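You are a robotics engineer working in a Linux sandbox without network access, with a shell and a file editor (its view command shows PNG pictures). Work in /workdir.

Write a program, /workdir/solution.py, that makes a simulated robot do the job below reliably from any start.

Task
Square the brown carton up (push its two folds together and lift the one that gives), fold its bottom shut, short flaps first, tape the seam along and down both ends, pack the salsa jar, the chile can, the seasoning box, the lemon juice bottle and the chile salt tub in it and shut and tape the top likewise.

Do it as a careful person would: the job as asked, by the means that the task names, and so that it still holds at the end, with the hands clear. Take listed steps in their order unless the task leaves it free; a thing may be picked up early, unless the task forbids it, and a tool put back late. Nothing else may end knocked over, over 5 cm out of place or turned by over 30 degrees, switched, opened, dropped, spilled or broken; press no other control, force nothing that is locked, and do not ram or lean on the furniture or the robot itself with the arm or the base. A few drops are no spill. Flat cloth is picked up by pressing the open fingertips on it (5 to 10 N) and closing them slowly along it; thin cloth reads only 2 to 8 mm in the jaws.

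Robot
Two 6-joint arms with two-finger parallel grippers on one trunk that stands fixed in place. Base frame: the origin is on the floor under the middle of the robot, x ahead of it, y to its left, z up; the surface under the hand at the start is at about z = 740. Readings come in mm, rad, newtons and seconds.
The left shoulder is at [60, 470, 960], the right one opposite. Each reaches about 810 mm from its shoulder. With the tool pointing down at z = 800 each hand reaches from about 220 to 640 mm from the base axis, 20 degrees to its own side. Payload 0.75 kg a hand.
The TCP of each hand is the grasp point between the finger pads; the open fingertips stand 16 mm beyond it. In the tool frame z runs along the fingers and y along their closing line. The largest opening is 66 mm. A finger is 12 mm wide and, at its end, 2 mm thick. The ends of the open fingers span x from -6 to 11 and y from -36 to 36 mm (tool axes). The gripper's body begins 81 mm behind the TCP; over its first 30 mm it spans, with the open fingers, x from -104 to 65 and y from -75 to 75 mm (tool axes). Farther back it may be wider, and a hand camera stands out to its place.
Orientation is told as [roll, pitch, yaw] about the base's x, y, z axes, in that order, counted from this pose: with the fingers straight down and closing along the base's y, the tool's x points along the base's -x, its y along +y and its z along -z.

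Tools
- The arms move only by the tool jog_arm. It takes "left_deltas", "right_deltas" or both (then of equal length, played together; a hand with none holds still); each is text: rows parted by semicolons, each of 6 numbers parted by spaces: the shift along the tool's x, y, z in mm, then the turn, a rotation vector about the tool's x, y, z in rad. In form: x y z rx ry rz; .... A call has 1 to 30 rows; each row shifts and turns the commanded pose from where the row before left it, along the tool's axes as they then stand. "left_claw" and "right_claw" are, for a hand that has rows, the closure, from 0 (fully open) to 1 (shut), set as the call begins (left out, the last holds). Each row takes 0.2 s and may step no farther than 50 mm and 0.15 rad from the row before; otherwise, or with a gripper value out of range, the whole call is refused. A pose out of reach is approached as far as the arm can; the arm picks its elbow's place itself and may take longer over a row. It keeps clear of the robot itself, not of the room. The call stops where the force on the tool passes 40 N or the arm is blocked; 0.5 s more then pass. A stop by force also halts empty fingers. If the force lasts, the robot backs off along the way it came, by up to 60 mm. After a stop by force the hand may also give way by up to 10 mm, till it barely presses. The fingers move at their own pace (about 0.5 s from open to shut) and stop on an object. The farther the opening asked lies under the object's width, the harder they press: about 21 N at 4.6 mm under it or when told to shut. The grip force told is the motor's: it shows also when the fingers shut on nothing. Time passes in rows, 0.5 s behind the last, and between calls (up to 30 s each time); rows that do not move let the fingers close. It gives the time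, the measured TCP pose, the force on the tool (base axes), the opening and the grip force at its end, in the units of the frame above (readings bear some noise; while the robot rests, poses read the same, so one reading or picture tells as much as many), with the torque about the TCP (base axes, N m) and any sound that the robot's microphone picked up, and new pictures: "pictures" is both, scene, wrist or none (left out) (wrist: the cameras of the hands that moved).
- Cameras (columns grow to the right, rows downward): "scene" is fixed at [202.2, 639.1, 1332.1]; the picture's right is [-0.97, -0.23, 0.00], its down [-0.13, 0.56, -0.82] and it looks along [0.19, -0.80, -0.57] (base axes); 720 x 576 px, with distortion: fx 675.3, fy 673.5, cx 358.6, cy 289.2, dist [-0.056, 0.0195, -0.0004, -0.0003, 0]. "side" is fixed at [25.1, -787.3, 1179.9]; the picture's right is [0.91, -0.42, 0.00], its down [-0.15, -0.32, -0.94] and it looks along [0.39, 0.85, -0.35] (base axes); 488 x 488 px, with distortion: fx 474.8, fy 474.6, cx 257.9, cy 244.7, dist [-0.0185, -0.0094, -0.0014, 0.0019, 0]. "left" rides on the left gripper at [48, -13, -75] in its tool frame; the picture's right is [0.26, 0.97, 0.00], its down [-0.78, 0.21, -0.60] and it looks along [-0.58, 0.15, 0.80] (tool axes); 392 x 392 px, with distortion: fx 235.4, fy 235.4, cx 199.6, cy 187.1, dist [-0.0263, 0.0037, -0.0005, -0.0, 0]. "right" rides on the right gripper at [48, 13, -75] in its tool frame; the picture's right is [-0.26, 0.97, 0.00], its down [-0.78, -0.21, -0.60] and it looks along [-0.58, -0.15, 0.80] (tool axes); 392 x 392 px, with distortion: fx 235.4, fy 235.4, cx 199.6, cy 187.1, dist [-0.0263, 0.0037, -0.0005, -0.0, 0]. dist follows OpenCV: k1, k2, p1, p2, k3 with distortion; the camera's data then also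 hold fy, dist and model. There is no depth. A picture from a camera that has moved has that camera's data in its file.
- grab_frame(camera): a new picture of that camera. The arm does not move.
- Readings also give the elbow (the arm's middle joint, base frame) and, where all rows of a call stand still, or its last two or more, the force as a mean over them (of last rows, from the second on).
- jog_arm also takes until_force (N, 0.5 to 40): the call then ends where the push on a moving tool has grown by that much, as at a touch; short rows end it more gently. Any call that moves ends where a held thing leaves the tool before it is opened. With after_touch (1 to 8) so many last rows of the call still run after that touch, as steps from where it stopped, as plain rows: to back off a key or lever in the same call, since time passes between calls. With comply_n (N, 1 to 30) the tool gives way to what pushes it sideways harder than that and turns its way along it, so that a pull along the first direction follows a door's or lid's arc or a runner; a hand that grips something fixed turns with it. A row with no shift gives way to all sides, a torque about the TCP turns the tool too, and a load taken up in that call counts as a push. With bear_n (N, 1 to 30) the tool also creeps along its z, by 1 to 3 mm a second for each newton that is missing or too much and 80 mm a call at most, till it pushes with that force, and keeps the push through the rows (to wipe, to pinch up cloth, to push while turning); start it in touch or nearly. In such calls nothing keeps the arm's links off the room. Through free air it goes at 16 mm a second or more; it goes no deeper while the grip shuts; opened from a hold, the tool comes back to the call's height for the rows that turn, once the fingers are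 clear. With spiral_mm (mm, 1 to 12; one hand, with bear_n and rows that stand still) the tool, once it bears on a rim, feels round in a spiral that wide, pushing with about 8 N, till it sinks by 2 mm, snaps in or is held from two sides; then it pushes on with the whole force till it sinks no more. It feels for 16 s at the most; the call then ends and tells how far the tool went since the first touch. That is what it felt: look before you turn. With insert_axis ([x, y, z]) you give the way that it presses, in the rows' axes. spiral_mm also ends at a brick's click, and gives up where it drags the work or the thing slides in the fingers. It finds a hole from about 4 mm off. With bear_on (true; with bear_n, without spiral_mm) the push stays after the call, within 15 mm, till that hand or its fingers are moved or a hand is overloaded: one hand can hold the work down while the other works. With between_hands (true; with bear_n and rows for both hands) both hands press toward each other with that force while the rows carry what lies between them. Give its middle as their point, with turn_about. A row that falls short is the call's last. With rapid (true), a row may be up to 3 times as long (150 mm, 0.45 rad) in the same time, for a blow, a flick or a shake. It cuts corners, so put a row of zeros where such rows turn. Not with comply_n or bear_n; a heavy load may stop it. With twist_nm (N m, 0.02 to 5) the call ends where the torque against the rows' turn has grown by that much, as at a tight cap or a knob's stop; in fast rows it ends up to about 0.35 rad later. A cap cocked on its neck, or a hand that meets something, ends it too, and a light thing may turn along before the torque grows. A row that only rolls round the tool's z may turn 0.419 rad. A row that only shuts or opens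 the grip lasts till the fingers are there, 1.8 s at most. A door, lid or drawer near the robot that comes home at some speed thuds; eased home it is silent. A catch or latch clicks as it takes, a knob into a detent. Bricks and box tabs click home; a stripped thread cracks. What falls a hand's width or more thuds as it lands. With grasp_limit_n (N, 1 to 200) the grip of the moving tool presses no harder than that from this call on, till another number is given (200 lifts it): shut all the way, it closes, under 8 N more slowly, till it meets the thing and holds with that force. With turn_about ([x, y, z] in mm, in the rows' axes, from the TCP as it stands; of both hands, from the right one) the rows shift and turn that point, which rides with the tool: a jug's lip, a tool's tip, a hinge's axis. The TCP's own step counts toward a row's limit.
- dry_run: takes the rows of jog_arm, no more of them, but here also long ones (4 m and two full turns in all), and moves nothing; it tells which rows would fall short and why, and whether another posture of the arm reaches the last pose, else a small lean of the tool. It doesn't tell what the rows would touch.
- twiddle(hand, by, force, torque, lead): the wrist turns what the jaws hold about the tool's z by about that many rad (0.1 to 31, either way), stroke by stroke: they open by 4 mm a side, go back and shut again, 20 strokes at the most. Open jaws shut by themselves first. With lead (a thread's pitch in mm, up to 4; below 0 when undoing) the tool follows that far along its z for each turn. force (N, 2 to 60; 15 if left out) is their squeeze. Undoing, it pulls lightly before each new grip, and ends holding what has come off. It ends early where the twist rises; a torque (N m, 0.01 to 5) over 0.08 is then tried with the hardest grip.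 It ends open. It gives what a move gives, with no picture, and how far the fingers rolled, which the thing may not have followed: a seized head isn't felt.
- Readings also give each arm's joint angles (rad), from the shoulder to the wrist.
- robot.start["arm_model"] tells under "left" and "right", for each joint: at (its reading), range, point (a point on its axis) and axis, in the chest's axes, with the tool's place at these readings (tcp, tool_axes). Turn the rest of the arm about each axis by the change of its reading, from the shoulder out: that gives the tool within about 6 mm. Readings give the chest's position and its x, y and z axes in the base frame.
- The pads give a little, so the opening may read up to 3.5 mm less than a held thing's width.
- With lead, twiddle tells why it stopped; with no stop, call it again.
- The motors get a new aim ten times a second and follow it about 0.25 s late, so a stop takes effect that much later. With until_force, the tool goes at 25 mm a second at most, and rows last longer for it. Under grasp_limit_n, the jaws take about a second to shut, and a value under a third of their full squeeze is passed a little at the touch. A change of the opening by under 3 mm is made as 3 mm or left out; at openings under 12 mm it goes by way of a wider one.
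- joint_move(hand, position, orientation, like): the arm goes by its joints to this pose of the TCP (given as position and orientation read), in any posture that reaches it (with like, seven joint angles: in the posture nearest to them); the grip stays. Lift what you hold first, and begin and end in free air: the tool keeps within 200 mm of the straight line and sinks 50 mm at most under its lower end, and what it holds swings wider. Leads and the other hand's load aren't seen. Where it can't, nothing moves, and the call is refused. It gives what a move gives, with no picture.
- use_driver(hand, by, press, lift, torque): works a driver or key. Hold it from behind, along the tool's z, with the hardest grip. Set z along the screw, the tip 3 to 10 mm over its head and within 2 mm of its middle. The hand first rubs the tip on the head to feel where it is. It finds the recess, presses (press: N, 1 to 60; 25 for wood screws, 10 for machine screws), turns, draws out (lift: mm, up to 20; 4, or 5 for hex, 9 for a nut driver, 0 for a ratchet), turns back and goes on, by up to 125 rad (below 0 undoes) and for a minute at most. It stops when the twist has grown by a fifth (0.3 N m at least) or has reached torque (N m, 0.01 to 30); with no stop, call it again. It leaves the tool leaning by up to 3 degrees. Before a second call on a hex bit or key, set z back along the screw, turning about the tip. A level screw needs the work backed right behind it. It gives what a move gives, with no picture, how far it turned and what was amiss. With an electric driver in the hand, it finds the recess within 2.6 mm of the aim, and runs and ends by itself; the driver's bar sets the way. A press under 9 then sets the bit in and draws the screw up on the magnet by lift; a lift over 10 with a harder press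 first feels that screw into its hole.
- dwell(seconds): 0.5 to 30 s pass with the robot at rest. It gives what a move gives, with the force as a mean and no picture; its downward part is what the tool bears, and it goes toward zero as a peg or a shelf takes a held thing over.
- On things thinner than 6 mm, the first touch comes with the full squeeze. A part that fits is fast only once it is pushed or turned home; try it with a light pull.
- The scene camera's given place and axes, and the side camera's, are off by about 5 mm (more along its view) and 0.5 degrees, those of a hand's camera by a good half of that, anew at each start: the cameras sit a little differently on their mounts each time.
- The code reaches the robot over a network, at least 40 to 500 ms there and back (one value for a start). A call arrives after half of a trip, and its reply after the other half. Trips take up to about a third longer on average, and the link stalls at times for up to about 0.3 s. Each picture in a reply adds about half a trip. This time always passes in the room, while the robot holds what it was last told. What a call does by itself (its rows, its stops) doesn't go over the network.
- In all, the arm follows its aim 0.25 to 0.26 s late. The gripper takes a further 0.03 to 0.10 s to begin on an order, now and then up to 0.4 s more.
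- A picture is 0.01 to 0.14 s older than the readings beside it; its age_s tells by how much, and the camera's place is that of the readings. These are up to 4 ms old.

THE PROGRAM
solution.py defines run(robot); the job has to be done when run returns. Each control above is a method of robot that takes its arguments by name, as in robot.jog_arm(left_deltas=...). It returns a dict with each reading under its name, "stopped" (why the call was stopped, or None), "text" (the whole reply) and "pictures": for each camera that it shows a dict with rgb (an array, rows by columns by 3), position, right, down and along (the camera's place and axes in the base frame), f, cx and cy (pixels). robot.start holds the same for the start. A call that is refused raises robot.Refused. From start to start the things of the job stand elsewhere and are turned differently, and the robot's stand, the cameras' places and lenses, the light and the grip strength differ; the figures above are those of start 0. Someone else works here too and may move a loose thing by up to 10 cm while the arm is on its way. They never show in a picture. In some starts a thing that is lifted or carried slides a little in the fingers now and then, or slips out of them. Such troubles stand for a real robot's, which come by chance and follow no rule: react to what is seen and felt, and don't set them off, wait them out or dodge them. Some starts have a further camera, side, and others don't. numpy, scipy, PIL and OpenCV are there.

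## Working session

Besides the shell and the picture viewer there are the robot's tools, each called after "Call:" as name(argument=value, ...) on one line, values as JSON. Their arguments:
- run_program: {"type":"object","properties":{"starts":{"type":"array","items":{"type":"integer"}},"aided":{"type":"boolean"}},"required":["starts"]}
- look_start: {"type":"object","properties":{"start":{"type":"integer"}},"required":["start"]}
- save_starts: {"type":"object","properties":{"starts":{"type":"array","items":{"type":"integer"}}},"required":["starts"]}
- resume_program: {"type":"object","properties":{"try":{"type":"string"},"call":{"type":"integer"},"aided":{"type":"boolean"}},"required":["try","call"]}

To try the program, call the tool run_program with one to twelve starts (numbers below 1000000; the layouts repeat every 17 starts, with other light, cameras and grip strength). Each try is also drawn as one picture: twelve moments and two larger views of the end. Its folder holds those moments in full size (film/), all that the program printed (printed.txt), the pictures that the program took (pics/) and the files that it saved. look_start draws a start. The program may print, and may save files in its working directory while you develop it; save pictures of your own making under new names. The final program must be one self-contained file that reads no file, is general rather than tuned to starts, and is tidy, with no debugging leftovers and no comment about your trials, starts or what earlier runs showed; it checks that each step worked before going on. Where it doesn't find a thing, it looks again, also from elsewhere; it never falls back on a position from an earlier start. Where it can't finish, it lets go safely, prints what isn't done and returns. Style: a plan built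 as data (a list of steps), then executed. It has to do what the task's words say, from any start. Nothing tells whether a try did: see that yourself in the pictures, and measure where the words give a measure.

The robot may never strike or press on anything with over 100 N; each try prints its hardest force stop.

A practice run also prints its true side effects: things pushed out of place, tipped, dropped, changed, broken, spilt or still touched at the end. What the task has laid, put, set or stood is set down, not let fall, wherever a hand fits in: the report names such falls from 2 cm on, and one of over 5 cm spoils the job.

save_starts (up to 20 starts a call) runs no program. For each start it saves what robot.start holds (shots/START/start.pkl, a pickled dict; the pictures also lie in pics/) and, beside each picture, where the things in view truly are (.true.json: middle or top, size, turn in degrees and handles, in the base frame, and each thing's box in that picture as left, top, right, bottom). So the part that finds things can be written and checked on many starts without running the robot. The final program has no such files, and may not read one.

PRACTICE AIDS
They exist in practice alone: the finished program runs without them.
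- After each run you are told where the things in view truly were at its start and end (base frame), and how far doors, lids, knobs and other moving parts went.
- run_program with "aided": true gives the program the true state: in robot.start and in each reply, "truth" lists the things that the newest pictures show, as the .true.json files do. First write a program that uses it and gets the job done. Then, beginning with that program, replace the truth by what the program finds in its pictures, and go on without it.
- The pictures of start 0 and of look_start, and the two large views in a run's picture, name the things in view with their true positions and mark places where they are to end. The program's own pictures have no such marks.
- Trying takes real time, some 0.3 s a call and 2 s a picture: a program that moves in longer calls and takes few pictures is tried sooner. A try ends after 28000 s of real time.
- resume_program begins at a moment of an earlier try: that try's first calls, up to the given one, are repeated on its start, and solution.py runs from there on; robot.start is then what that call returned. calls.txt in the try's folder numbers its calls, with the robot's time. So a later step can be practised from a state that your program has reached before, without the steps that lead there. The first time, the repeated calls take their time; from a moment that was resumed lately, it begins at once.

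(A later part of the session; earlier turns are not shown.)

```bash
cd /workdir && cat src/l_tape.py src/i_carry.py
```

```text
GUN_SEAT = np.array([3.0, 3.0, 15.0, 0.0, 0.0, 0.0])
GUN_IN_LINE = np.array([[0.0, 0.0, -1.0], [0.0, 1.0, 0.0], [1.0, 0.0, 0.0]])


def gun_grasp(gun):
    """The grasp of the handle from above, with the hand's camera behind it, or before it if the gun lies on its hub."""
    (place, frame), flat = gun.upset, about(2, rad(gun.yaw))
    return gun.foot + flat @ (place + frame @ GUN_GRIP) + 6 * UP, axes(-UP, x=-frame[2, 2] * flat[:, 0])


def gun_hold(pivot, rock, slip, twist=0.0, x=0.0, y=0.0):
    """The gun's origin and axes in the tool's, when it has swung, rocked and slid so far from lying along the fingers."""
    frame = about(1, rad(pivot)) @ about(0, rad(rock)) @ about(2, rad(twist)) @ GUN_IN_LINE
    return np.array([x, y, 8.0]) - frame @ (GUN_GRIP + [8 - slip, 0, 0]), frame


def carry_gun(job, values):
    job.gun.seat, job.gun.hold = np.array(values, float), gun_hold(*values)
    origin, frame = job.gun.hold
    job.arms['right'].carry([solid.moved(origin, frame) for solid in job.gun.solids], origin + frame @ GUN_ROLLER)


def measure_gun(job, pictures):
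    """See from its red and orange parts how the gun sits in the fingers."""
    place, frame = job.arms['right'].pose
    parts = [('red', Block((-65, -17, 29), (40, 9, 14)).corners()), ('orange', lathe((54, 5), (54, 53), at=GUN_ROLL)),
             ('orange', np.vstack([lathe((12, 5), (12, 53), at=GUN_ROLLER[:2]), [(108, -10, 5), (108, -10, 53)]])),
             ('red', lathe((38, 54), at=GUN_ROLL))]
    views = []
    for picture, pose in job.views(pictures):
        shares = {colour: picture.share(colour) for colour in ('red', 'orange')}
        other = (1 - np.maximum(*shares.values())) * (picture.blind == 0)
        facing = (pose[0] - place) @ frame @ job.gun.hold[1][:, 2] > 60
        views.append((picture, pose, parts[:3 + int(facing)], {colour: row_sums(share - other) for colour, share in shares.items()}))

    def misfit(values):
        origin, axes_in_tool = gun_hold(*values)
        total = 25 * np.sum(((values - GUN_SEAT) / [12, 6, 14, 2, 4, 3]) ** 2)
        for picture, pose, shown, sums in views:
            for colour, points in shown:
                pixels = picture.project(place + (origin + points @ axes_in_tool.T) @ frame.T, pose)[0]
                total -= sum_within(sums[colour], pixels)
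        return total

    best = job.gun.seat
    for size in (6.0, 2.0):
        found = minimize(misfit, best, method='Nelder-Mead', options={
            'initial_simplex': best + np.vstack([np.zeros(6), size * np.eye(6)]), 'xatol': 0.1, 'fatol': 2, 'maxfev': 400})
        best = found.x
    carry_gun(job, best)
    return -found.fun / len(views)


def sight_gun(job):
    """Hold the gun over the carton and look at both."""
    rig = job.rig
    rig.travel(rolling(job, 75, 70, 45), pace=0.8)
    place, frame = job.arms['right'].pose
    at = place + frame @ (job.gun.hold[0] + job.gun.hold[1] @ [*GUN_ROLL, 29])
    pictures = job.look({'left': job.viewpoint('left', at, 350, (108, 120), (25, 37), (150, 180, 210))})
    pictures += job.look({'left': job.viewpoint('left', at + (job.carton.middle - at) / 5, 330, (58, 68), (25, 37), range(120, 300, 30))})
    score = measure_gun(job, pictures)
    require(score > 300, 'the tape gun is not in the hand')
    job.accept(job.locate(pictures, {}, 12))


def take_gun(job):
    pick(job, job.gun, lambda: ('right', gun_grasp(job.gun)))
    raise_gun(job, job.gun)


def raise_gun(job, gun):
    """Raise the gun, gripped as it lies, about its nose, and let it swing down in line with the fingers."""
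    rig, (place, frame), ahead = job.rig, job.arms['right'].target, heading(gun.yaw)
    job.arms['right'].carry([])
    rig.go(*[{'right': (place + 246 * (ahead + mix(-ahead, UP, angle)) - angle / 2 * ahead, frame)} for angle in (15, 30, 45, 62)], step=15)
    rig.shift({'right': 85 * UP - 10 * ahead}, step=15)
    rig.claw({'right': 0}, rows=6, grasp_limit_n=13)
    rig.claw({'right': 0}, rows=3, grasp_limit_n=200)
    require(job.arms['right'].gap > 12, 'the tape gun is not in the hand')
    carry_gun(job, GUN_SEAT)


def lay_gun(job):
    """Set the gun's nose on the table where it lay, and let it turn in the fingers till it lies there again."""
    rig, gun = job.rig, job.gun
    foot, yaw = job.gun_home
    grip, nose, flat = GUN_GRIP + [8 - gun.seat[2], 0, 0], np.array([153.0, 0.0, 4.0]), about(2, rad(yaw))

    def laying(slope, lean, height=0.0):
        place = foot + flat @ (nose + about(1, rad(slope)) @ (grip - nose)) + height * UP
        return {'right': backed((place, axes(mix(-UP, flat[:, 0], lean), y=flat[:, 1])), 8)}

    rig.travel(laying(66, 26, 35), pace=0.8)
    rig.go(laying(66, 26, 8), laying(60, 26), laying(52, 24), step=8)
    rig.go(laying(40, 18), laying(28, 10), laying(16, 3), laying(7, 0), step=16, claw={'right': 0}, grasp_limit_n=15)
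    rig.go(laying(0, 0), step=8)
    rig.claw({'right': 66}, grasp_limit_n=200)
    job.arms['right'].carry([])
    gun.foot, gun.yaw = foot, yaw
    rig.shift({'right': 80.0})
    if not gun.find(job.views([rig.picture('right')]), near=foot):
        find_again(job, gun)
    job.note(gun)


def lay_over(job, gun, fallen):
    """Take the gun that stands on an edge by its handle, lower that, drag the gun to its place and lay it on its side."""
    (foot, yaw), frame, found = job.gun_home, fallen.upset[1], []
    side, here = np.sign(frame[1, 2]), about(2, rad(fallen.yaw))
    rocked = [on_edge(side, slope) for slope in np.linspace(np.degrees(np.arcsin(frame[2, 0])), 14 + 7 * side, 4)]
    heel, frame = np.array([-153.0, 10 * side - 17, 0.0]), rocked[-1][1]
    rolls = [about(2, rad(yaw + 7 + 14 * side)) @ about(0, rad(side * angle)) for angle in (0, 22, 45)]
    for hand, lean, closing in itertools.product(HANDS, (10, 25, -5), (-1, 1)):
        tool = axes(mix(-UP, AHEAD, lean), y=closing * heading(90))
        way = [(fallen.foot + here @ (shift + tilt @ GUN_GRIP) + 7 * UP, here @ tool) for shift, tilt in rocked]
        way += [(foot + about(2, rad(yaw)) @ heel + roll @ (frame @ (GUN_GRIP - heel) + 7 * UP), roll @ tool) for roll in rolls]
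        room = job.rig.workable(hand, [sighting(way[0]), backed(way[0], 48), *way, backed(way[-1], 70)], 52, beside(job, fallen))
        if (room or 0) > 4:
            found.append((min(room, 12) - abs(lean - 10) / 5 - job.rig.effort(hand, way[0]) / 3, hand, way))
    require(found, 'the tape gun is out of reach')
    _, hand, way = max(found, key=lambda one: one[0])
    pose = sighted(job, fallen, hand, way[0])
    if pose and gripped(job, fallen, hand, pose):
        job.arms[hand].carry([])
        job.rig.go(*[{hand: pose} for pose in way[1:]], step=8, swing=0.06)
        job.rig.claw({hand: 52}, rows=2)
        job.rig.go({hand: backed(way[-1], 70)}, step=6)
        gun.foot = foot


def right_gun(job, gun, fallen):
    """Get the tape gun, which has fallen on its edge or on its hub, to lie in its place."""
    if fallen.upset[1][2, 2] > -0.5:
        return lay_over(job, gun, fallen)
    pose = sighted(job, fallen, 'right', gun_grasp(fallen))
    if pose and gripped(job, fallen, 'right', pose):
        raise_gun(job, fallen)
        lay_gun(job)


def return_gun(job):
    """See to it that the tape gun lies where it lay at first."""
    gun, (foot, yaw) = job.gun, job.gun_home
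    if gun.name not in job.rig.things:
        find_again(job, gun)
    if norm(gun.foot - foot) > 35 or abs(wrap(gun.yaw - yaw)) > 20:
        take_gun(job)
        lay_gun(job)


def rolling(job, at, height, pitch, across=0.0):
    """The tool's pose that has the gun's roller so far along the seam and so high over it, the handle leading."""
    middle, along, far = standing(job.carton)
    frame = axes(far, x=mix(-UP, -along, pitch)) @ job.gun.hold[1].T
    return {'right': (middle + at * along + across * far + (55 + height) * UP - frame @ job.arms['right'].point, frame)}


class Stroke:
    """The gun's roller on its way over the carton; places are along the seam, over the top and across the seam."""
    TOP, WALL = 12.0, 121.0

    def __init__(self, job, across):
        self.job, self.rig, self.arm = job, job.rig, job.arms['right']
        middle, along, far = standing(job.carton)
        self.origin, self.ways = middle + 55 * UP, np.array([along, UP, far])
        self.across, self.bias = across, np.zeros(3)

    def to(self, at, height, pitch, inward=0.0, down=0.0):
        """Roll to a place, pressing with so many newtons; returns by how much the roller misses it."""
        aim = np.array([at, height, self.across]) + self.bias
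        self.rig.go(rolling(self.job, *aim[:2], pitch, aim[2]), step=6, swing=0.07,
                    push={'right': -inward * self.ways[0] - down * UP})
        place, frame = self.arm.pose
        reached = self.ways @ (place + frame @ self.arm.point - self.origin)
        self.bias[2] = np.clip(self.bias[2] - 0.5 * (reached[2] - self.across), -10, 10)
        return reached - aim

    def on_top(self, at, pitch):
        miss = self.to(at, self.TOP, pitch, down=8)[1]
        self.bias[1] = np.clip(self.bias[1] + 0.6 * miss, -5, 6)

    def on_wall(self, height):
        miss = self.to(self.WALL - 8, height, 66, inward=8)[0] - 8
        self.bias[0] = np.clip(self.bias[0] + 0.8 * miss, -12, 10)

    def rock(self, angle):
        """Note that the gun has rocked to one end of its play in the fingers."""
        self.job.gun.seat[1] = angle
        carry_gun(self.job, self.job.gun.seat)


def run_tape(job, across):
    """Lay a strip from the middle of the seam to its right end and down the wall, and cut it on the blade."""
    rig, stroke = job.rig, Stroke(job, across)
    stroke.rock(-1.0)
    rig.go(rolling(job, -24, 44, 40), step=20)
    rig.settle('right')
    for at, pitch in ((-24, 40), (-21, 40), (15, 40), (60, 42), (100, 44)):
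        stroke.on_top(at, pitch)
    stroke.bias[1] = 0
    stroke.rock(3.5)
    for at, height, pitch in ((96, 15, 48), (134, 13, 60), (134, -22, 66)):
        stroke.to(at, height, pitch)
    stroke.rock(7.8)
    for height in (-31, -35, -50):
        stroke.on_wall(height)
    stroke.to(stroke.WALL - 3, -48, 48, inward=4)
    stroke.to(stroke.WALL - 2, -44, 29, inward=3)
    rig.go(rolling(job, 145, -40, 30), rolling(job, 155, 70, 40), step=12)


def taped(job, pictures):
    """Whether pictures show tape on both long flaps from the middle to the right end, and on the wall under it."""
    middle, along, far = standing(job.carton)
    spots = [(middle + at * along + 57 * UP, UP) for at in range(0, 100, 12)]
    spots += [(middle + 109 * along + height * UP, along) for height in (40, 30, 20)]
    gains = []
    for (spot, face), side in itertools.product(spots, (-1, 1)):
        found = []
        for picture, pose in job.views(pictures):
            pixels, depth = picture.project(spot + side * np.outer([9, 13, 40, 52], far), pose)
            if picture.shows(pixels, depth).all() and unit(pose[0] - spot) @ face > 0.3:
                warmth = picture.sample(picture.tones, pixels[None])[0][:, 1:].sum(1)
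                found.append(warmth[:2].mean() - warmth[2:].mean())
        gains.append(max(found, default=np.nan))
    return np.nanmin(gains) > 0.3 and np.isfinite(gains[-6:]).sum() > 2


def tape_half(job):
    """Hold the long flaps shut and tape them from the middle to the right end and down the wall."""
    rig, flaps = job.rig, list(long_flaps(job.carton).values())
    for across in (0, 0, -6, 6):
        if not job.strip_unchecked:
            centre(job)
            take_gun(job)
            sight_gun(job)
            hold_shut(job)
            run_tape(job, across)
            job.strip_unchecked = True
            rig.shift({'left': 60.0})
            lay_gun(job)
        end, job.strip_unchecked = job.carton.middle + 70 * standing(job.carton)[1] + 30 * UP, False
        pictures = job.look({hand: job.viewpoint(hand, job.carton.middle) for hand in HANDS})
        pictures += job.look({'right': job.viewpoint('right', end, 270, (75, 90, 105), (32, 42))})
        if job.accept(job.locate(pictures, {}, 24)) and taped(job, pictures):
            job.taped_end = right_end(job.carton)
            return
        job.observe(dict.fromkeys(flaps, (30, 92)))
        if min(job.carton.angles[flap] for flap in flaps) < 40:
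            fold_long_flaps(job)
    raise Trouble('the tape does not take')
def grasps(thing, foot, yaw, leans, tilt=0):
    """Poses that hold an upright thing from above. A lean above 0 has the camera low; a tilt has one finger low."""
    closings = (yaw + 90, yaw - 90) if thing.period else range(0, 360, 20)
    return [(foot + (thing.height - thing.depth) * UP - 16 * bool(thing.period) * heading(closing + 90),
             axes(mix(-UP, -heading(closing + 90), lean), y=heading(closing)) @ about(0, rad(tilt)))
            for closing in closings for lean in leans]


def sighting(pose):
    """The pose short of a grasp from which the hand's camera sees the whole thing."""
    return shifted(raised(pose, 25.0), np.array([25.0, 0, -70, 0, 0.22, 0]))


def beside(job, thing):
    """What a hand that takes a thing need not keep clear of."""
    return thing.name, 'table', 'carton' if job.carton.angles['walls'] < 20 else 'table'


def best_grasp(job, thing, hands=HANDS, leans=(-48, -40, -32, -22, -11, 0, 11, 22, 35, 48), tilts=((0,), (-9, 9), (-15, 15))):
    """The hand and pose that take a thing with the most room around, and that room; None if it is out of reach."""
    rig, found = job.rig, []
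    hands = [hand for hand in hands if thing.foot[2] != LEDGE_Z or SIDE[hand] * thing.foot[1] < 60]
    for some in tilts:
        poses = [pose for tilt in some for pose in grasps(thing, thing.foot, thing.yaw, leans, tilt)]
        for hand, pose in itertools.product(hands, poses):
            if rig.posture(hand, pose, 0.15) is not None:
                room = rig.workable(hand, [sighting(pose), backed(pose, 48), pose, raised(pose, 60)], but=beside(job, thing), room=0.12)
                cost = 1.5 * rig.effort(hand, pose) + 20 * (1 + pose[1][2, 2]) + 4 * (SIDE[hand] * thing.foot[1] > 0)
                found += [] if room is None else [(min(room, 16) - cost, hand, pose, room)]
        if found:
            return max(found, key=lambda one: one[0])[1:]
    return None


def sighted(job, thing, hand, pose):
    """Look at a thing last thing before a grasp. Gives the grasp corrected, or None if the thing is not as it was."""
    before, yaw = thing.foot, thing.yaw
    if norm(job.arms[OTHER[hand]].pose[0] - pose[0]) < 300:
        job.rest(OTHER[hand])
    if not thing.find(job.views(job.look({hand: sighting(pose)})), before[2], near=before):
        return None
    job.note(thing)
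    swing = wrap(thing.yaw - yaw, thing.period or 360)
    if norm(thing.foot - before) > 12 or abs(swing) > 12:
        return None
    return thing.foot + about(2, rad(swing)) @ (pose[0] - before), about(2, rad(swing)) @ pose[1]


def gripped(job, thing, hand, pose):
    """Close a hand on a thing; tells whether it holds it."""
    rig, arm = job.rig, job.arms[hand]
    rig.go({hand: backed(pose, 48)})
    rig.settle(hand, within=1.5)
    rig.go({hand: pose}, step=14)
    rig.settle(hand, within=3)
    rig.claw({hand: 0}, rows=3, grasp_limit_n=thing.squeeze)
    if abs(arm.gap - thing.grip + 2) > 7:
        rig.go({hand: pose}, {hand: pose}, {hand: backed(pose, 90)}, claw={hand: 66})
        return False
    place, frame = arm.pose
    frame = axes(cross(frame[:, 0], cross(UP, frame[:, 0]) * np.sign(frame[:, 1] @ cross(UP, frame[:, 0]))), x=frame[:, 0])
    thing.hold = (thing.foot - place) @ frame, frame.T @ about(2, rad(thing.yaw))
    arm.carry([solid.moved(*thing.hold) for solid in thing.solids])
    del rig.things[thing.name]
    return True


def pick(job, thing, choose):
    """Take a thing in the grasp that `choose` gives. Returns the hand."""
    for attempt in range(5):
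        choice = choose()
        require(choice, f'the {thing.name} is out of reach')
        pose = sighted(job, thing, *choice[:2])
        if pose and gripped(job, thing, choice[0], pose):
            return choice[0]
        if pose or thing.score < 0.55:
            find_again(job, thing)
    raise Trouble(f'the {thing.name} could not be taken')


def carried_to(thing, foot, yaw):
    """The tool's pose that stands a held thing upright at a place."""
    frame = about(2, rad(yaw)) @ thing.hold[1].T
    return foot - frame @ thing.hold[0], frame


def check_hold(job, hand, thing):
    """Make sure that a hand still has a thing; one that has slipped out is taken to be under the hand."""
    arm = job.arms[hand]
    if arm.gap < thing.grip - 14:
        thing.foot = level(arm.pose[0]) + job.floor_under(arm.pose[0]) * UP
        arm.carry([])
        raise Trouble(f'the {thing.name} has slipped out of the hand')


def lift(job, hand, thing):
    job.rig.shift({hand: 30.0}, step=12)
    check_hold(job, hand, thing)


def lowest(hand, pose, way=UP):
    """How low an open hand reaches, or how far against some other way."""
    return ((pose[0] + hand_points(hand, 66.0) @ pose[1].T) @ way).min()


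def put(job, hand, thing, foot, yaw, gap=66.0, away=None):
    """Set a held thing down from just above its place, and leave it."""
    rig, pose = job.rig, carried_to(thing, foot, yaw)
    rig.go({hand: raised(pose, 22.0)}, step=22)
    rig.go({hand: pose}, step=3, push={hand: -2.0 * UP}, until_force=14)
    rig.go({hand: job.arms[hand].target}, claw={hand: gap})
    thing.foot, thing.yaw = foot, yaw
    job.arms[hand].carry([])
    rig.go({hand: away or backed(pose, 70)}, step=25, grasp_limit_n=200)
    job.note(thing)


def parking_place(job, hand, thing):
    """A free place on the ledge beside the robot and the yaw that a held thing is to have there, or None."""
    rig, found = job.rig, []
    others = [other.foot for other in job.groceries.values() if other.name != thing.name]
    for x, y, swing in itertools.product((105, 15, -75), range(190, 331, 35), range(-180, 180, 30)):
        foot = np.array([x, -SIDE[hand] * y, LEDGE_Z])
        pose = carried_to(thing, foot, thing.yaw + swing)
        if all(norm(level(foot - other)) > 88 for other in others) and rig.posture(hand, pose, 0.2) is not None:
            found.append((rig.effort(hand, pose) + abs(x - 105) / 200 + 5 * (norm(foot - thing.foot) < 88), foot, thing.yaw + swing, pose))
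    for _, foot, yaw, pose in sorted(found, key=lambda one: one[0]):
        room = rig.workable(hand, [raised(pose, 30.0), pose, backed(pose, 70)], but=('ledge',), room=0.15)
        if (room or 0) > 12 and lowest(hand, pose) > LEDGE_Z + 1:
            return foot, yaw
    return None


def work_space(job):
    """Blocks that the carton and the hands will pass through."""
    start, end = job.carton, flat_carton(job.site + 70 * heading(-90), -90)
    sweep = [Block(start.middle + (end.middle - start.middle) * k, (190, 140, 50),
                   about(2, rad(-90 + (1 - k) * wrap(bearing(start.frame[:, 0]) + 90)))) for k in np.linspace(0, 1, 5)]
    return sweep + [Block(job.site + [0, -60, 0], (140, 280, 100)), Block(job.site + [160, 0, 0], (85, 95, 100))]


def set_aside(job, hand, *shapes):
    """Carry a thing that a hand has taken to the ledge, and leave it in the first of some shapes for which there is room."""
    lift(job, hand, shapes[0])
    for shape in shapes:
        place = parking_place(job, hand, shape)
        if place:
            job.rig.travel({hand: raised(carried_to(shape, *place), 30.0)}, pace=0.85)
            check_hold(job, hand, shapes[0])
            put(job, hand, shape, *place)
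            shapes[0].foot = shape.foot
            return
    raise Trouble(f'there is no room to put the {shapes[0].name} aside')


def park(job, thing):
    set_aside(job, pick(job, thing, lambda: best_grasp(job, thing)), thing)


def clear_table(job):
    """Put the groceries that stand in the way on the ledge."""
    space = work_space(job)
    for attempt in range(9):
        options = {thing: best_grasp(job, thing) for thing in job.groceries.values() if thing.foot[2] < LEDGE_Z
                   and min(block.distance(part.skin(12)).min() for block in space for part in thing.blocks()) < 0}
        if not options:
            return
        park(job, max(options, key=lambda one: min(options[one][2], 14) - one.foot[0] / 200 if options[one] else -99))
    raise Trouble('the table could not be cleared')
```

```bash
cd /workdir && cat src/i_fallen.py src/j_square.py src/h_job.py
```

```text
def room_for(job, hand, lying, poses):
    """The room that a hand has on its way through poses close above a lying thing; -99 if it cannot go there."""
    if job.rig.posture(hand, poses[1], 0.1) is None or min(lowest(hand, pose) for pose in poses) < lying.foot[2] + 2:
        return -99.0
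    return job.rig.workable(hand, poses, but=(*beside(job, lying), 'ledge' if lying.foot[2] == LEDGE_Z else 'table'), room=0.1) or -99.0


def make_room(job, lying):
    """Put the grocery that stands nearest to a fallen thing elsewhere."""
    gaps = {other: norm(other.foot - lying.foot) for other in job.groceries.values() if other.name in job.rig.things and other.foot[2] != FLOOR_Z}
    require(min(gaps.values(), default=np.inf) < 140, f'the {lying.name} is out of reach')
    park(job, min(gaps, key=gaps.get))


def turn_upright(job, thing, lying):
    """Take a round thing that lies by its sides and stand it on the ledge, or else lay it there for a better grasp."""
    top, (shift, frame), found = heading(lying.yaw + 90), lying.upset, []
    middle = lying.foot + (lying.height / 2 + 2) * UP + 5 * top
    for hand, lean, side in itertools.product(HANDS, (50, 42, 34, 26, 15, 0, -15, -30), (-1, 1)):
        pose = middle, axes(mix(-UP, -top, lean), y=side * cross(UP, top))
        room = room_for(job, hand, lying, [sighting(pose), backed(pose, 48), pose, raised(pose, 60)])
        stands = lowest(hand, pose, top) > lying.foot @ top - thing.height / 2 + 4
        found.append((min(room, 12) - 60 * (room < 2) + 20 * stands - abs(lean - 42) / 10, room, hand, pose))
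    _, room, hand, pose = max(found, key=lambda one: one[0])
    if room < 1:
        make_room(job, lying)
        return
    pose = sighted(job, lying, hand, pose)
    if pose and gripped(job, lying, hand, pose):
        thing.hold = lying.hold[0] + lying.hold[1] @ shift, lying.hold[1] @ frame
        set_aside(job, hand, thing, lying)


def tipping(edge, toward, side, lean, angle):
    """Open jaws with one fingertip on the side of a flat box and one on its top, when it has rolled so far about its far edge."""
    axis = cross(UP, toward)
    roll = turn(rad(angle) * axis)
    return tip_at(edge + roll @ (27 * UP - 45 * toward), axes(mix(roll @ mix(-UP, toward, 12), axis, lean), y=side * roll @ mix(toward, UP, 12)))


def tip_up(job, thing, lying):
    """Roll a box that lies flat, too wide for the jaws, onto its narrow side."""
    rig, found = job.rig, []

    def way(quarter, side, lean):
        toward = heading(lying.yaw + quarter)
        poses = [tipping(lying.foot + 42 * toward, toward, side, lean, angle) for angle in (0, 18, 36, 54, 72)]
        start = [raised(poses[0], up * UP - 12 * toward) for up in (45, 6)]
        return [sighting(start[1]), *start, raised(poses[0], 6.0), *poses, backed(poses[-1], 60)]

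    for hand, *style in itertools.product(HANDS, range(0, 360, 90), (-1, 1), (0, -12, 12, -24, 24)):
        room = room_for(job, hand, lying, way(*style))
        found.append((min(room, 12) - 60 * (room < 2) - abs(style[2]) / 3, room, hand, style))
    _, room, hand, style = max(found, key=lambda one: one[0])
    if room < 1:
        make_room(job, lying)
    elif sighted(job, lying, hand, way(*style)[2]):
        stations, down = [{hand: pose} for pose in way(*style)], {hand: -7.0 * UP}
        rig.go(stations[1])
        rig.settle(hand, within=1.5)
        rig.go(*stations[2:4], step=8)
        rig.go(stations[4], step=3, push=down)
        rig.claw({hand: 0}, rows=3, grasp_limit_n=5)
        rig.go(*stations[5:9], step=6, swing=0.08, push=down)
        rig.go(stations[8], claw={hand: 66}, grasp_limit_n=200)
        rig.go(stations[9], step=8)


def find_again(job, thing):
    """Look for a thing, first where it was last, and right it if it has fallen over."""
    shapes = [thing, *(fallen_guns() if thing is job.gun else [thing.fallen()])]
    for attempt in range(6):
        found = job.seek(shapes, thing.foot)
        if found is thing:
            return
        thing.foot = found.foot
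        (right_gun if thing is job.gun else tip_up if thing.period else turn_upright)(job, thing, found)
    raise Trouble(f'the {thing.name} could not be righted')
def front_wall(carton):
    """The middle of the lying carton's lowest wall, on the table, and the ways to its right fold and its far flaps."""
    along = unit(level(carton.frame[:, 0]))
    return level(carton.plates()[0][0]) + TABLE_Z * UP, along, cross(UP, along)


def leaning(toward, lean, x):
    """Tool axes whose fingers point down and so many degrees toward a side."""
    return axes(mix(-UP, toward, lean), x=x)


def pressing(middle, along, height):
    """Both hands' shut fingertips on the flat carton, where it lies on the table."""
    return {hand: tip_at(middle + at * along + height * UP, leaning(-SIDE[hand] * along, 16, -cross(UP, along)))
            for hand, at in (('left', -70), ('right', 90))}


def in_place(job, slack):
    """Whether the flat carton lies where both hands can work on it."""
    middle, along, _ = front_wall(job.carton)
    return abs(middle[0] - job.site[0] - 3) < 9 + slack and abs(middle[1] - job.site[1]) < 18 and abs(wrap(-90 - bearing(along))) < 4 + slack


def straighten(job):
    """Slide the flat carton, under two fingertips, to where both hands can work on it."""
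    rig = job.rig
    for attempt in range(6):
        job.observe(reach=12)
        if in_place(job, attempt):
            return
        middle, along, _ = front_wall(job.carton)
        swing = wrap(-90 - bearing(along))
        rig.travel(pressing(middle, along, 40), claw=dict.fromkeys(HANDS, 0))
        down = dict.fromkeys(HANDS, -7.0 * UP)
        rig.go(pressing(middle, along, 12), step=10, push=down)
        grip = {hand: job.arms[hand].tip() for hand in HANDS}
        way = [pressing(middle + (job.site - middle) * k, heading(bearing(along) + swing * k), 10) for k in (0.33, 0.67, 1)]
        rig.go(*[{hand: raised(pose, grip[hand][2] - TABLE_Z - 11.5) for hand, pose in station.items()} for station in way],
               step=14, swing=0.07, push=down)
        rig.shift({hand: 0.8 * level(arm.target[0] - arm.pose[0]) for hand, arm in job.arms.items()}, step=8, push=down)
        tips = {hand: job.arms[hand].tip() for hand in HANDS}
        rig.go({hand: raised(job.arms[hand].pose, 2.0) for hand in HANDS})
        rig.shift(dict.fromkeys(HANDS, 50.0))
        turned = wrap(bearing(tips['right'] - tips['left']) - bearing(grip['right'] - grip['left']))
        centre = sum(tips.values()) / 2 + about(2, rad(turned)) @ (job.carton.middle - sum(grip.values()) / 2)
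        job.believe(flat_carton(centre, bearing(along) + turned))
    raise Trouble('the flat carton could not be slid into place')


def hold_lower_flap(job):
    """Press the left fingertips on the narrow strip by which the lower far flap sticks out under the upper one."""
    rig, arm = job.rig, job.arms['left']
    middle, along, far = front_wall(job.carton)
    frame = turn(rad(-25) * far) @ leaning(-far, 29, -along)
    edge = -2.0 * np.sign(frame[:, 1] @ far)

    def probe(out):
        """Where the fingertips come down, as a distance from the wall's middle and a height."""
        point = middle + 12 * along + out * far
        rig.go({'left': tip_at(point + 31 * UP, frame, edge)}, step=10)
        rig.go({'left': tip_at(point + 5 * UP, frame, edge)}, step=5.3, push={'left': -5.0 * UP})
        return (arm.tip(edge) - middle) @ far, arm.tip(edge)[2]

    rig.travel({'left': tip_at(middle + 12 * along + 106 * far + 45 * UP, frame, edge)}, claw={'left': 0})
    (inside, top), outside, aim = probe(110), 135.0, 121.5
    astray = np.clip(inside - 110, -3, 3)
    for attempt in range(9):
        out, height = probe(aim - astray)
        astray += 0.7 * (out - aim)
        if 4 < top - height < 10:
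            rig.go({'left': arm.pose}, step=2, push={'left': -15.0 * UP})
            return
        inside, outside = (max(inside, out), outside) if top - height <= 4 else (inside, min(outside, out))
        aim = np.clip((inside + outside) / 2, min(outside - 3, 121.5), max(inside + 3, 121.5))
    raise Trouble('the lower flap could not be held')


def lifting(crease, along, angle, radius, height=4.0):
    """The right hand's lower finger at the right wall's outer fold, as the wall stands at an angle."""
    point = crease + height * UP + radius * mix(along, UP, angle)
    return {'right': tip_at(point, leaning(-along, 25 + max(angle - 100, 0) / 2, -cross(UP, along)), -34)}


def start_fold(job):
    """Hold the flat carton down and lift its right fold until it keeps a gap."""
    rig = job.rig
    for attempt in range(5):
        if job.carton.angles['walls'] > 8:
            return
        if not in_place(job, 5):
            straighten(job)
        middle, along, far = front_wall(job.carton)
        crease = middle + 105 * along + 35 * far
        rig.travel(lifting(crease, along, 0, 154, 40), claw={'right': 66})
        hold_lower_flap(job)
        rig.go(lifting(crease, along, 0, 154, 6), step=15)
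        rig.settle('right')
        rig.go(lifting(crease, along, 0, 148, 2), lifting(crease, along, 0, 133, 2), step=5)
        fold = (job.arms['right'].tip(-34) - crease) @ along
        rig.go(*[lifting(crease, along, angle, fold - 9 - angle / 4) for angle in (2, 8, 16, 26, 36, 44)], step=6)
        rig.go(lifting(crease, along, 30, 136), lifting(crease, along, 12, 140), lifting(crease, along, 12, 170), step=10)
        rig.shift({'left': 18 * far - 25 * along + 55 * UP, 'right': 60 * UP})
        job.believe(job.carton.set({'walls': 12.0}))
        job.observe({'walls': (2, 32)})
    raise Trouble('the carton could not be started')


def pushing(crease, along, angle):
    """The right hand's shut fingers against the right wall, just under its outer fold, as it stands at an angle."""
    point = crease + SHORT * mix(along, UP, angle) - 6 * along - (9 + angle / 10) * UP
    return {'right': tip_at(point, leaning(-along, 22, -cross(UP, along)))}


def between_folds(job, contact, gap):
    """Set the left fingertips down as a stop for the left fold, and bring the right hand to the right fold.

    Returns where the right wall's lower crease lies once the carton has slid to the stop.
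    """
    rig, (middle, along, _) = job.rig, front_wall(job.carton)
    stop = tip_at(middle - 120 * along + 6 * UP, leaning(along, 42, -along))
    ready = raised(contact(middle + 105 * along)['right'], 34 * along)
    rig.travel({'left': raised(stop, 45.0), 'right': raised(ready, 8 * along + 30 * UP)}, claw={'left': 66, 'right': gap})
    rig.go({'left': raised(stop, 9.0), 'right': ready}, step=12)
    rig.settle('left', within=2.5)
    rig.go({'left': stop}, step=3, push={'left': -5.0 * UP})
    crease = middle + ((job.arms['left'].tip() - middle) @ along + 215) * along
    rig.go(contact(crease), step=6)
    return crease


def opened(carton, crease, angle):
    """The lying carton with its right wall's lower crease at a place and its walls at an angle."""
    middle, along, _ = front_wall(carton)
    return carton.set({'walls': angle}).changed(dict(zip('xy', crease - middle - 105 * along)))


def push_folds(job):
    """Push the two folds together, the right one rising, until the walls are square; they spring half way back."""
    rig = job.rig
    for attempt in range(3):
        along, begin = front_wall(job.carton)[1], max(job.carton.angles['walls'], 10.0)
        crease = between_folds(job, lambda crease: pushing(crease, along, begin), 0)
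        rig.go(*[pushing(crease, along, angle) for angle in [*np.arange(begin + 8, 88, 10), 93]], step=10)
        rig.go(*[pushing(crease + 6 * along, along, angle) for angle in (80, 65, 50)], pushing(crease + 50 * along, along, 50), step=14)
        rig.shift({'left': 50 * UP - 20 * along})
        job.believe(opened(job.carton, crease, 46.0))
        job.observe({'walls': (4, 70)})
        if job.carton.angles['walls'] > 36:
            return
    raise Trouble('the carton does not open')


def square_up(job):
    """Bend the walls well past square, so that they stay square."""
    rig = job.rig
    for attempt in range(3):
        along, begin = front_wall(job.carton)[1], job.carton.angles['walls']
        crease = between_folds(job, lambda crease: lifting(crease, along, begin, 125), 66)
        rig.go(*[lifting(crease, along, angle, 123) for angle in np.arange(begin + 8, 95, 10)], lifting(crease, along, 100, 122), step=10)
        down = {'right': -10.0 * UP}
        rig.go(lifting(crease, along, 108, 119), step=5, push={'left': -6.0 * UP, **down})
        stop = job.arms['left'].target
        rig.go({'left': raised(stop, 30 * UP - 60 * along)}, {'left': raised(stop, 170 * UP - 130 * along)})
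        rig.go(lifting(crease, along, 120, 112), lifting(crease, along, 136, 107), step=10, push=down)
        rig.go(lifting(crease, along, 120, 114), lifting(crease, along, 90, 122), step=12)
        rig.shift({'right': 70 * along + 20 * UP}, step=20)
        job.believe(opened(job.carton, crease, 79.0))
        job.observe({'walls': (40, 100)})
        if job.carton.angles['walls'] > 70:
            return
    raise Trouble('the carton does not stay square')
class Job:
    """What is known of the things on the table, and the rig that works on them."""

    def __init__(self, robot):
        self.rig = Rig(robot)
        self.arms = self.rig.arms
        self.carton, self.gun, self.groceries = None, tape_gun(), {thing.name: thing for thing in groceries()}
        self.pictures, self.site, self.gun_home = [], None, None
        self.taped_end, self.strip_unchecked = 0, False

    def views(self, pictures):
        return [(picture, self.rig.calibration.camera(picture)) for picture in pictures]

    def look(self, station):
        """Pictures by the hands of a station."""
        self.rig.travel(station, claw={hand: 66 for hand in station})
        return [self.rig.picture(hand) for hand in station]

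    def rest(self, *hands):
        self.rig.travel({hand: rest_pose(hand) for hand in hands or HANDS})

    def note(self, thing):
        self.rig.things[thing.name] = thing.blocks()

    def believe(self, carton):
        self.carton = carton
        self.rig.things['carton'] = carton.blocks()

    def accept(self, fit):
        """Believe a fit of the carton if it is good; tells whether it is."""
        good = fit.score() > 0.42 and fit.counts.sum() > 60
        if good:
            self.believe(fit.carton)
        return good

    def viewpoint(self, hand, at, distance=290.0, azimuths=(60, 90, 120), elevations=(55, 68), sides=range(0, 360, 45)):
        """A pose near the present one from which a hand's camera sees a point; azimuths count toward its side.

        The sides tell where on the hand the camera is; at 180 the picture stands upright.
        """
        rig, found = self.rig, []
        for azimuth, elevation, side in itertools.product(azimuths, elevations, sides):
            pose = view_pose(hand, at + distance * mix(heading(-SIDE[hand] * azimuth), UP, elevation), at, heading(side - SIDE[hand] * azimuth))
            if rig.posture(hand, pose, 0.15) is not None:
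                found.append((rig.effort(hand, pose), pose))
        for _, pose in sorted(found, key=lambda one: one[0]):
            if rig.workable(hand, [pose], but=()) > 30:
                return pose
        raise Trouble(f'the {hand} hand cannot get a view')

    def locate(self, pictures, angles, reach, guess=None):
        """The fit of the carton to pictures; `angles` gives the range of each angle that is not known."""
        views, carton = self.views(pictures), guess or self.carton
        if reach > 40:
            carton = search(views, carton, reach, 56, 8.0)[0]
        for attempt in range(2):
            if attempt == 0 and reach:
                carton = search(views, carton, min(reach, 24), 10, 4.0)[0]
            for name, (low, high) in angles.items():
                carton = scan(views, carton, name, np.arange(low, high + 1, 3.0 if name == 'walls' else 4.0))
            fit = Fit(self.rig.calibration, pictures, carton, {'x': 10, 'y': 10, 'yaw': 4, **dict.fromkeys(angles, 6)}).refine()
            carton = fit.carton
            if not angles:
                break
        return fit

    def observe(self, angles=None, hands=HANDS, reach=24, distances=(290, 350), **where):
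        """Look at the carton with the hands' cameras and bring what is believed of it up to date."""
        angles, pictures = angles or {}, []
        for distance, reach in zip(distances, (reach, 130)):
            pictures += self.look({hand: self.viewpoint(hand, self.carton.middle, distance, **where) for hand in hands})
            pictures += [self.rig.picture(camera) for camera in self.rig.fixed_cameras if reach > 40]
            fit = self.locate(pictures, angles, reach)
            if self.accept(fit):
                return fit
        raise Trouble('the carton is not where it should be')

    def floor_under(self, place):
        """The height of what a thing would rest on at a place."""
        along, up, across = np.abs((level(place) + self.carton.middle[2] * UP - self.carton.middle) @ self.carton.frame)
        if place[0] < LEDGE.middle[0] + LEDGE.half[0] + 8:
            return LEDGE_Z
        if self.carton.angles['walls'] < 20 and along < 175 and up < 120:
            return TABLE_Z + 10
        return FLOOR_Z if self.carton.frame[2, 1] > 0.5 and along < LONG / 2 and across < SHORT / 2 else TABLE_Z

    def likeliest(self, shapes, pictures, floors, taken, enough):
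        """Of the shapes that a thing may have, the one that fits some pictures best, or None."""
        found = [(shape.score * shape.shown ** 0.7, shape, shape.foot, shape.yaw) for shape in shapes for floor in floors
                 if shape.find(self.views(pictures), floor, taken=taken, enough=enough)
                 and abs(self.floor_under(shape.foot) - floor) < 20]
        if not found:
            return None
        _, shape, shape.foot, shape.yaw = max(found, key=lambda one: one[0])
        return shape

    def sights(self, at, *azimuths, elevations=(55, 68)):
        """Pictures of a place by the nearer hand, one from each of some sides that it can get to."""
        hand, pictures = 'left' if at[1] > -20 else 'right', []
        self.rest(OTHER[hand])
        for azimuth in azimuths:
            with contextlib.suppress(Trouble):
                pictures += self.look({hand: self.viewpoint(hand, at, 290, (azimuth - 30, azimuth, azimuth + 30), elevations)})
        return pictures

    def seek(self, shapes, near=None):
        """Look for a thing from ever more places, and then closely; returns which of some shapes it has."""
        name = shapes[0].name
        taken = [block for other in [self.gun, *self.groceries.values()] if other.name != name
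                 for block in self.rig.things.get(other.name, [])]
        spots = [(430, 200), (560, 200), (280, 280), (100, 260), (430, -150), (560, -150), (300, -330), (100, -260), self.carton.middle[:2]]
        for at in ([] if near is None else [near]) + [np.array([*spot, self.floor_under([*spot, 0])]) for spot in spots]:
            pictures = self.sights(at, 90) + [self.rig.picture(camera) for camera in self.rig.fixed_cameras]
            shape = self.likeliest(shapes, pictures, (TABLE_Z, LEDGE_Z), taken, 0.25)
            if shape:
                foot, floor = shape.foot, self.floor_under(shape.foot)
                inside = floor == FLOOR_Z
                pictures = self.sights(foot + 30 * UP, 40, 140, elevations=(72, 82) if inside else (50, 62))
                shape = self.likeliest(shapes, pictures, [floor], taken, 0.3 if inside else 0.4)
                if shape and norm(shape.foot - foot) < 200:
                    for other in shapes:
                        self.rig.things.pop(other.name, None)
                    self.note(shape)
                    return shape
                taken.append(Block(foot, (20, 20, 50)))
        raise Trouble(f'the {name} was not found')


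def mirrored(hand, place, at, side):
    """A view that is given for the left hand, for either hand."""
    flip = np.array([1, -SIDE[hand], 1])
    return view_pose(hand, place * flip, np.array([*at, TABLE_Z]) * flip, heading(side) * flip)


def balance_colours(job):
    """Take each camera's colour cast from how it shows the flat carton."""
    points = job.carton.middle + Block((0, 0, 0), (150, 100, 5)).skin(20) @ job.carton.frame.T
    for camera, cast in job.rig.casts.items():
        tones = [np.empty((0, 3))]
        for picture, pose in job.views(picture for picture in job.pictures if picture.camera == camera):
            pixels, depth = picture.project(points, pose)
            tones.append(picture.sample(picture.tones, pixels[None])[0][picture.shows(pixels, depth)])
        if len(np.vstack(tones)) > 60:
            cast[:] = np.clip(np.median(np.vstack(tones), axis=0)[1:] - [0.24, 0.38], -0.08, 0.08)


def find_flat_carton(job, pictures):
    """The best fit of the flat carton to pictures whose cameras may be some degrees off."""
    guesses = [search([view], flat_carton((350, -60), -90), (130, 200), 48, 8.0) for view in job.views(pictures)]
    guesses.sort(key=lambda guess: -sum(score for other, score in guesses + [guess] if norm(other.middle - guess[0].middle) < 45))
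    fits = []
    for guess, _ in guesses[:3]:
        fits.append(Fit(job.rig.calibration, job.pictures, guess, {'x': 25, 'y': 25, 'yaw': 5}).from_afar())
        if fits[-1].score() > 0.5:
            break
    return max(fits, key=Fit.score)


def survey(job):
    """Look over the table, find the flat carton, and learn from its edges what the readings are off by."""
    rig = job.rig
    rig.things['unknown'] = [Block((450, 0, TABLE_Z), (300, 500, 90)), Block((700, 0, 900), (90, 500, 200))]
    for hand in HANDS:
        rig.anchor(hand)
    job.pictures = job.look({hand: mirrored(hand, (330, 300, 1040), (540, 170), 0) for hand in HANDS})
    over = job.look({hand: mirrored(hand, (250, 170, 1090), (420, 40), 0) for hand in HANDS})
    over += job.look({hand: mirrored(hand, (230, 360, 1070), (370, at), 0) for hand, at in (('left', 200), ('right', 290))})
    fixed = [rig.picture(camera) for camera in rig.fixed_cameras]
    job.pictures += over + fixed
    fit = find_flat_carton(job, over[:2] + fixed)
    require(fit.score() > 0.35, 'the flat carton was not found')
    middle = fit.carton.middle
    for hand in HANDS[::-1]:
        flip = np.array([1, -SIDE[hand], 1])
        for place, side in (((30, 90, 170), 45), ((-90, 90, 170), 0), ((-90, 100, 160), 135), ((30, 90, 160), 225), ((-90, 260, 240), 270)):
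            pose = view_pose(hand, np.maximum(middle, (310, -np.inf, 0)) + place * flip, middle, heading(side) * flip)
            if (rig.workable(hand, [pose], but=(), room=0.12) or 0) > 20:
                with contextlib.suppress(Trouble):
                    job.pictures += job.look({hand: pose})
    fit = Fit(rig.calibration, job.pictures, fit.carton, {'x': 25, 'y': 25, 'yaw': 5}).from_afar()
    require(fit.score() > 0.45, 'the edges of the flat carton do not fit')
    fit.keep()
    job.believe(fit.carton)
    balance_colours(job)


def find_things(job):
    """Find the tape gun and the groceries."""
    views, taken = job.views(job.pictures), []
    for thing in [job.gun, *job.groceries.values()]:
        if not thing.find(views[:8] if thing is job.gun else views, taken=taken):
            job.seek([thing])
        job.note(thing)
        taken += thing.blocks()
    behind = max(thing.foot[0] for thing in job.groceries.values())
    job.rig.things['unknown'] = [Block((behind + 150, 0, 960), (70, 500, 130)), Block((behind + 130, 0, 800), (70, 500, 60))]
    roll = job.gun.blocks()[1].middle
    job.site = np.array([302.0, np.clip(roll[1] + 410, 112, 140), TABLE_Z])
    job.gun_home, job.pictures = (job.gun.foot, job.gun.yaw), []
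```

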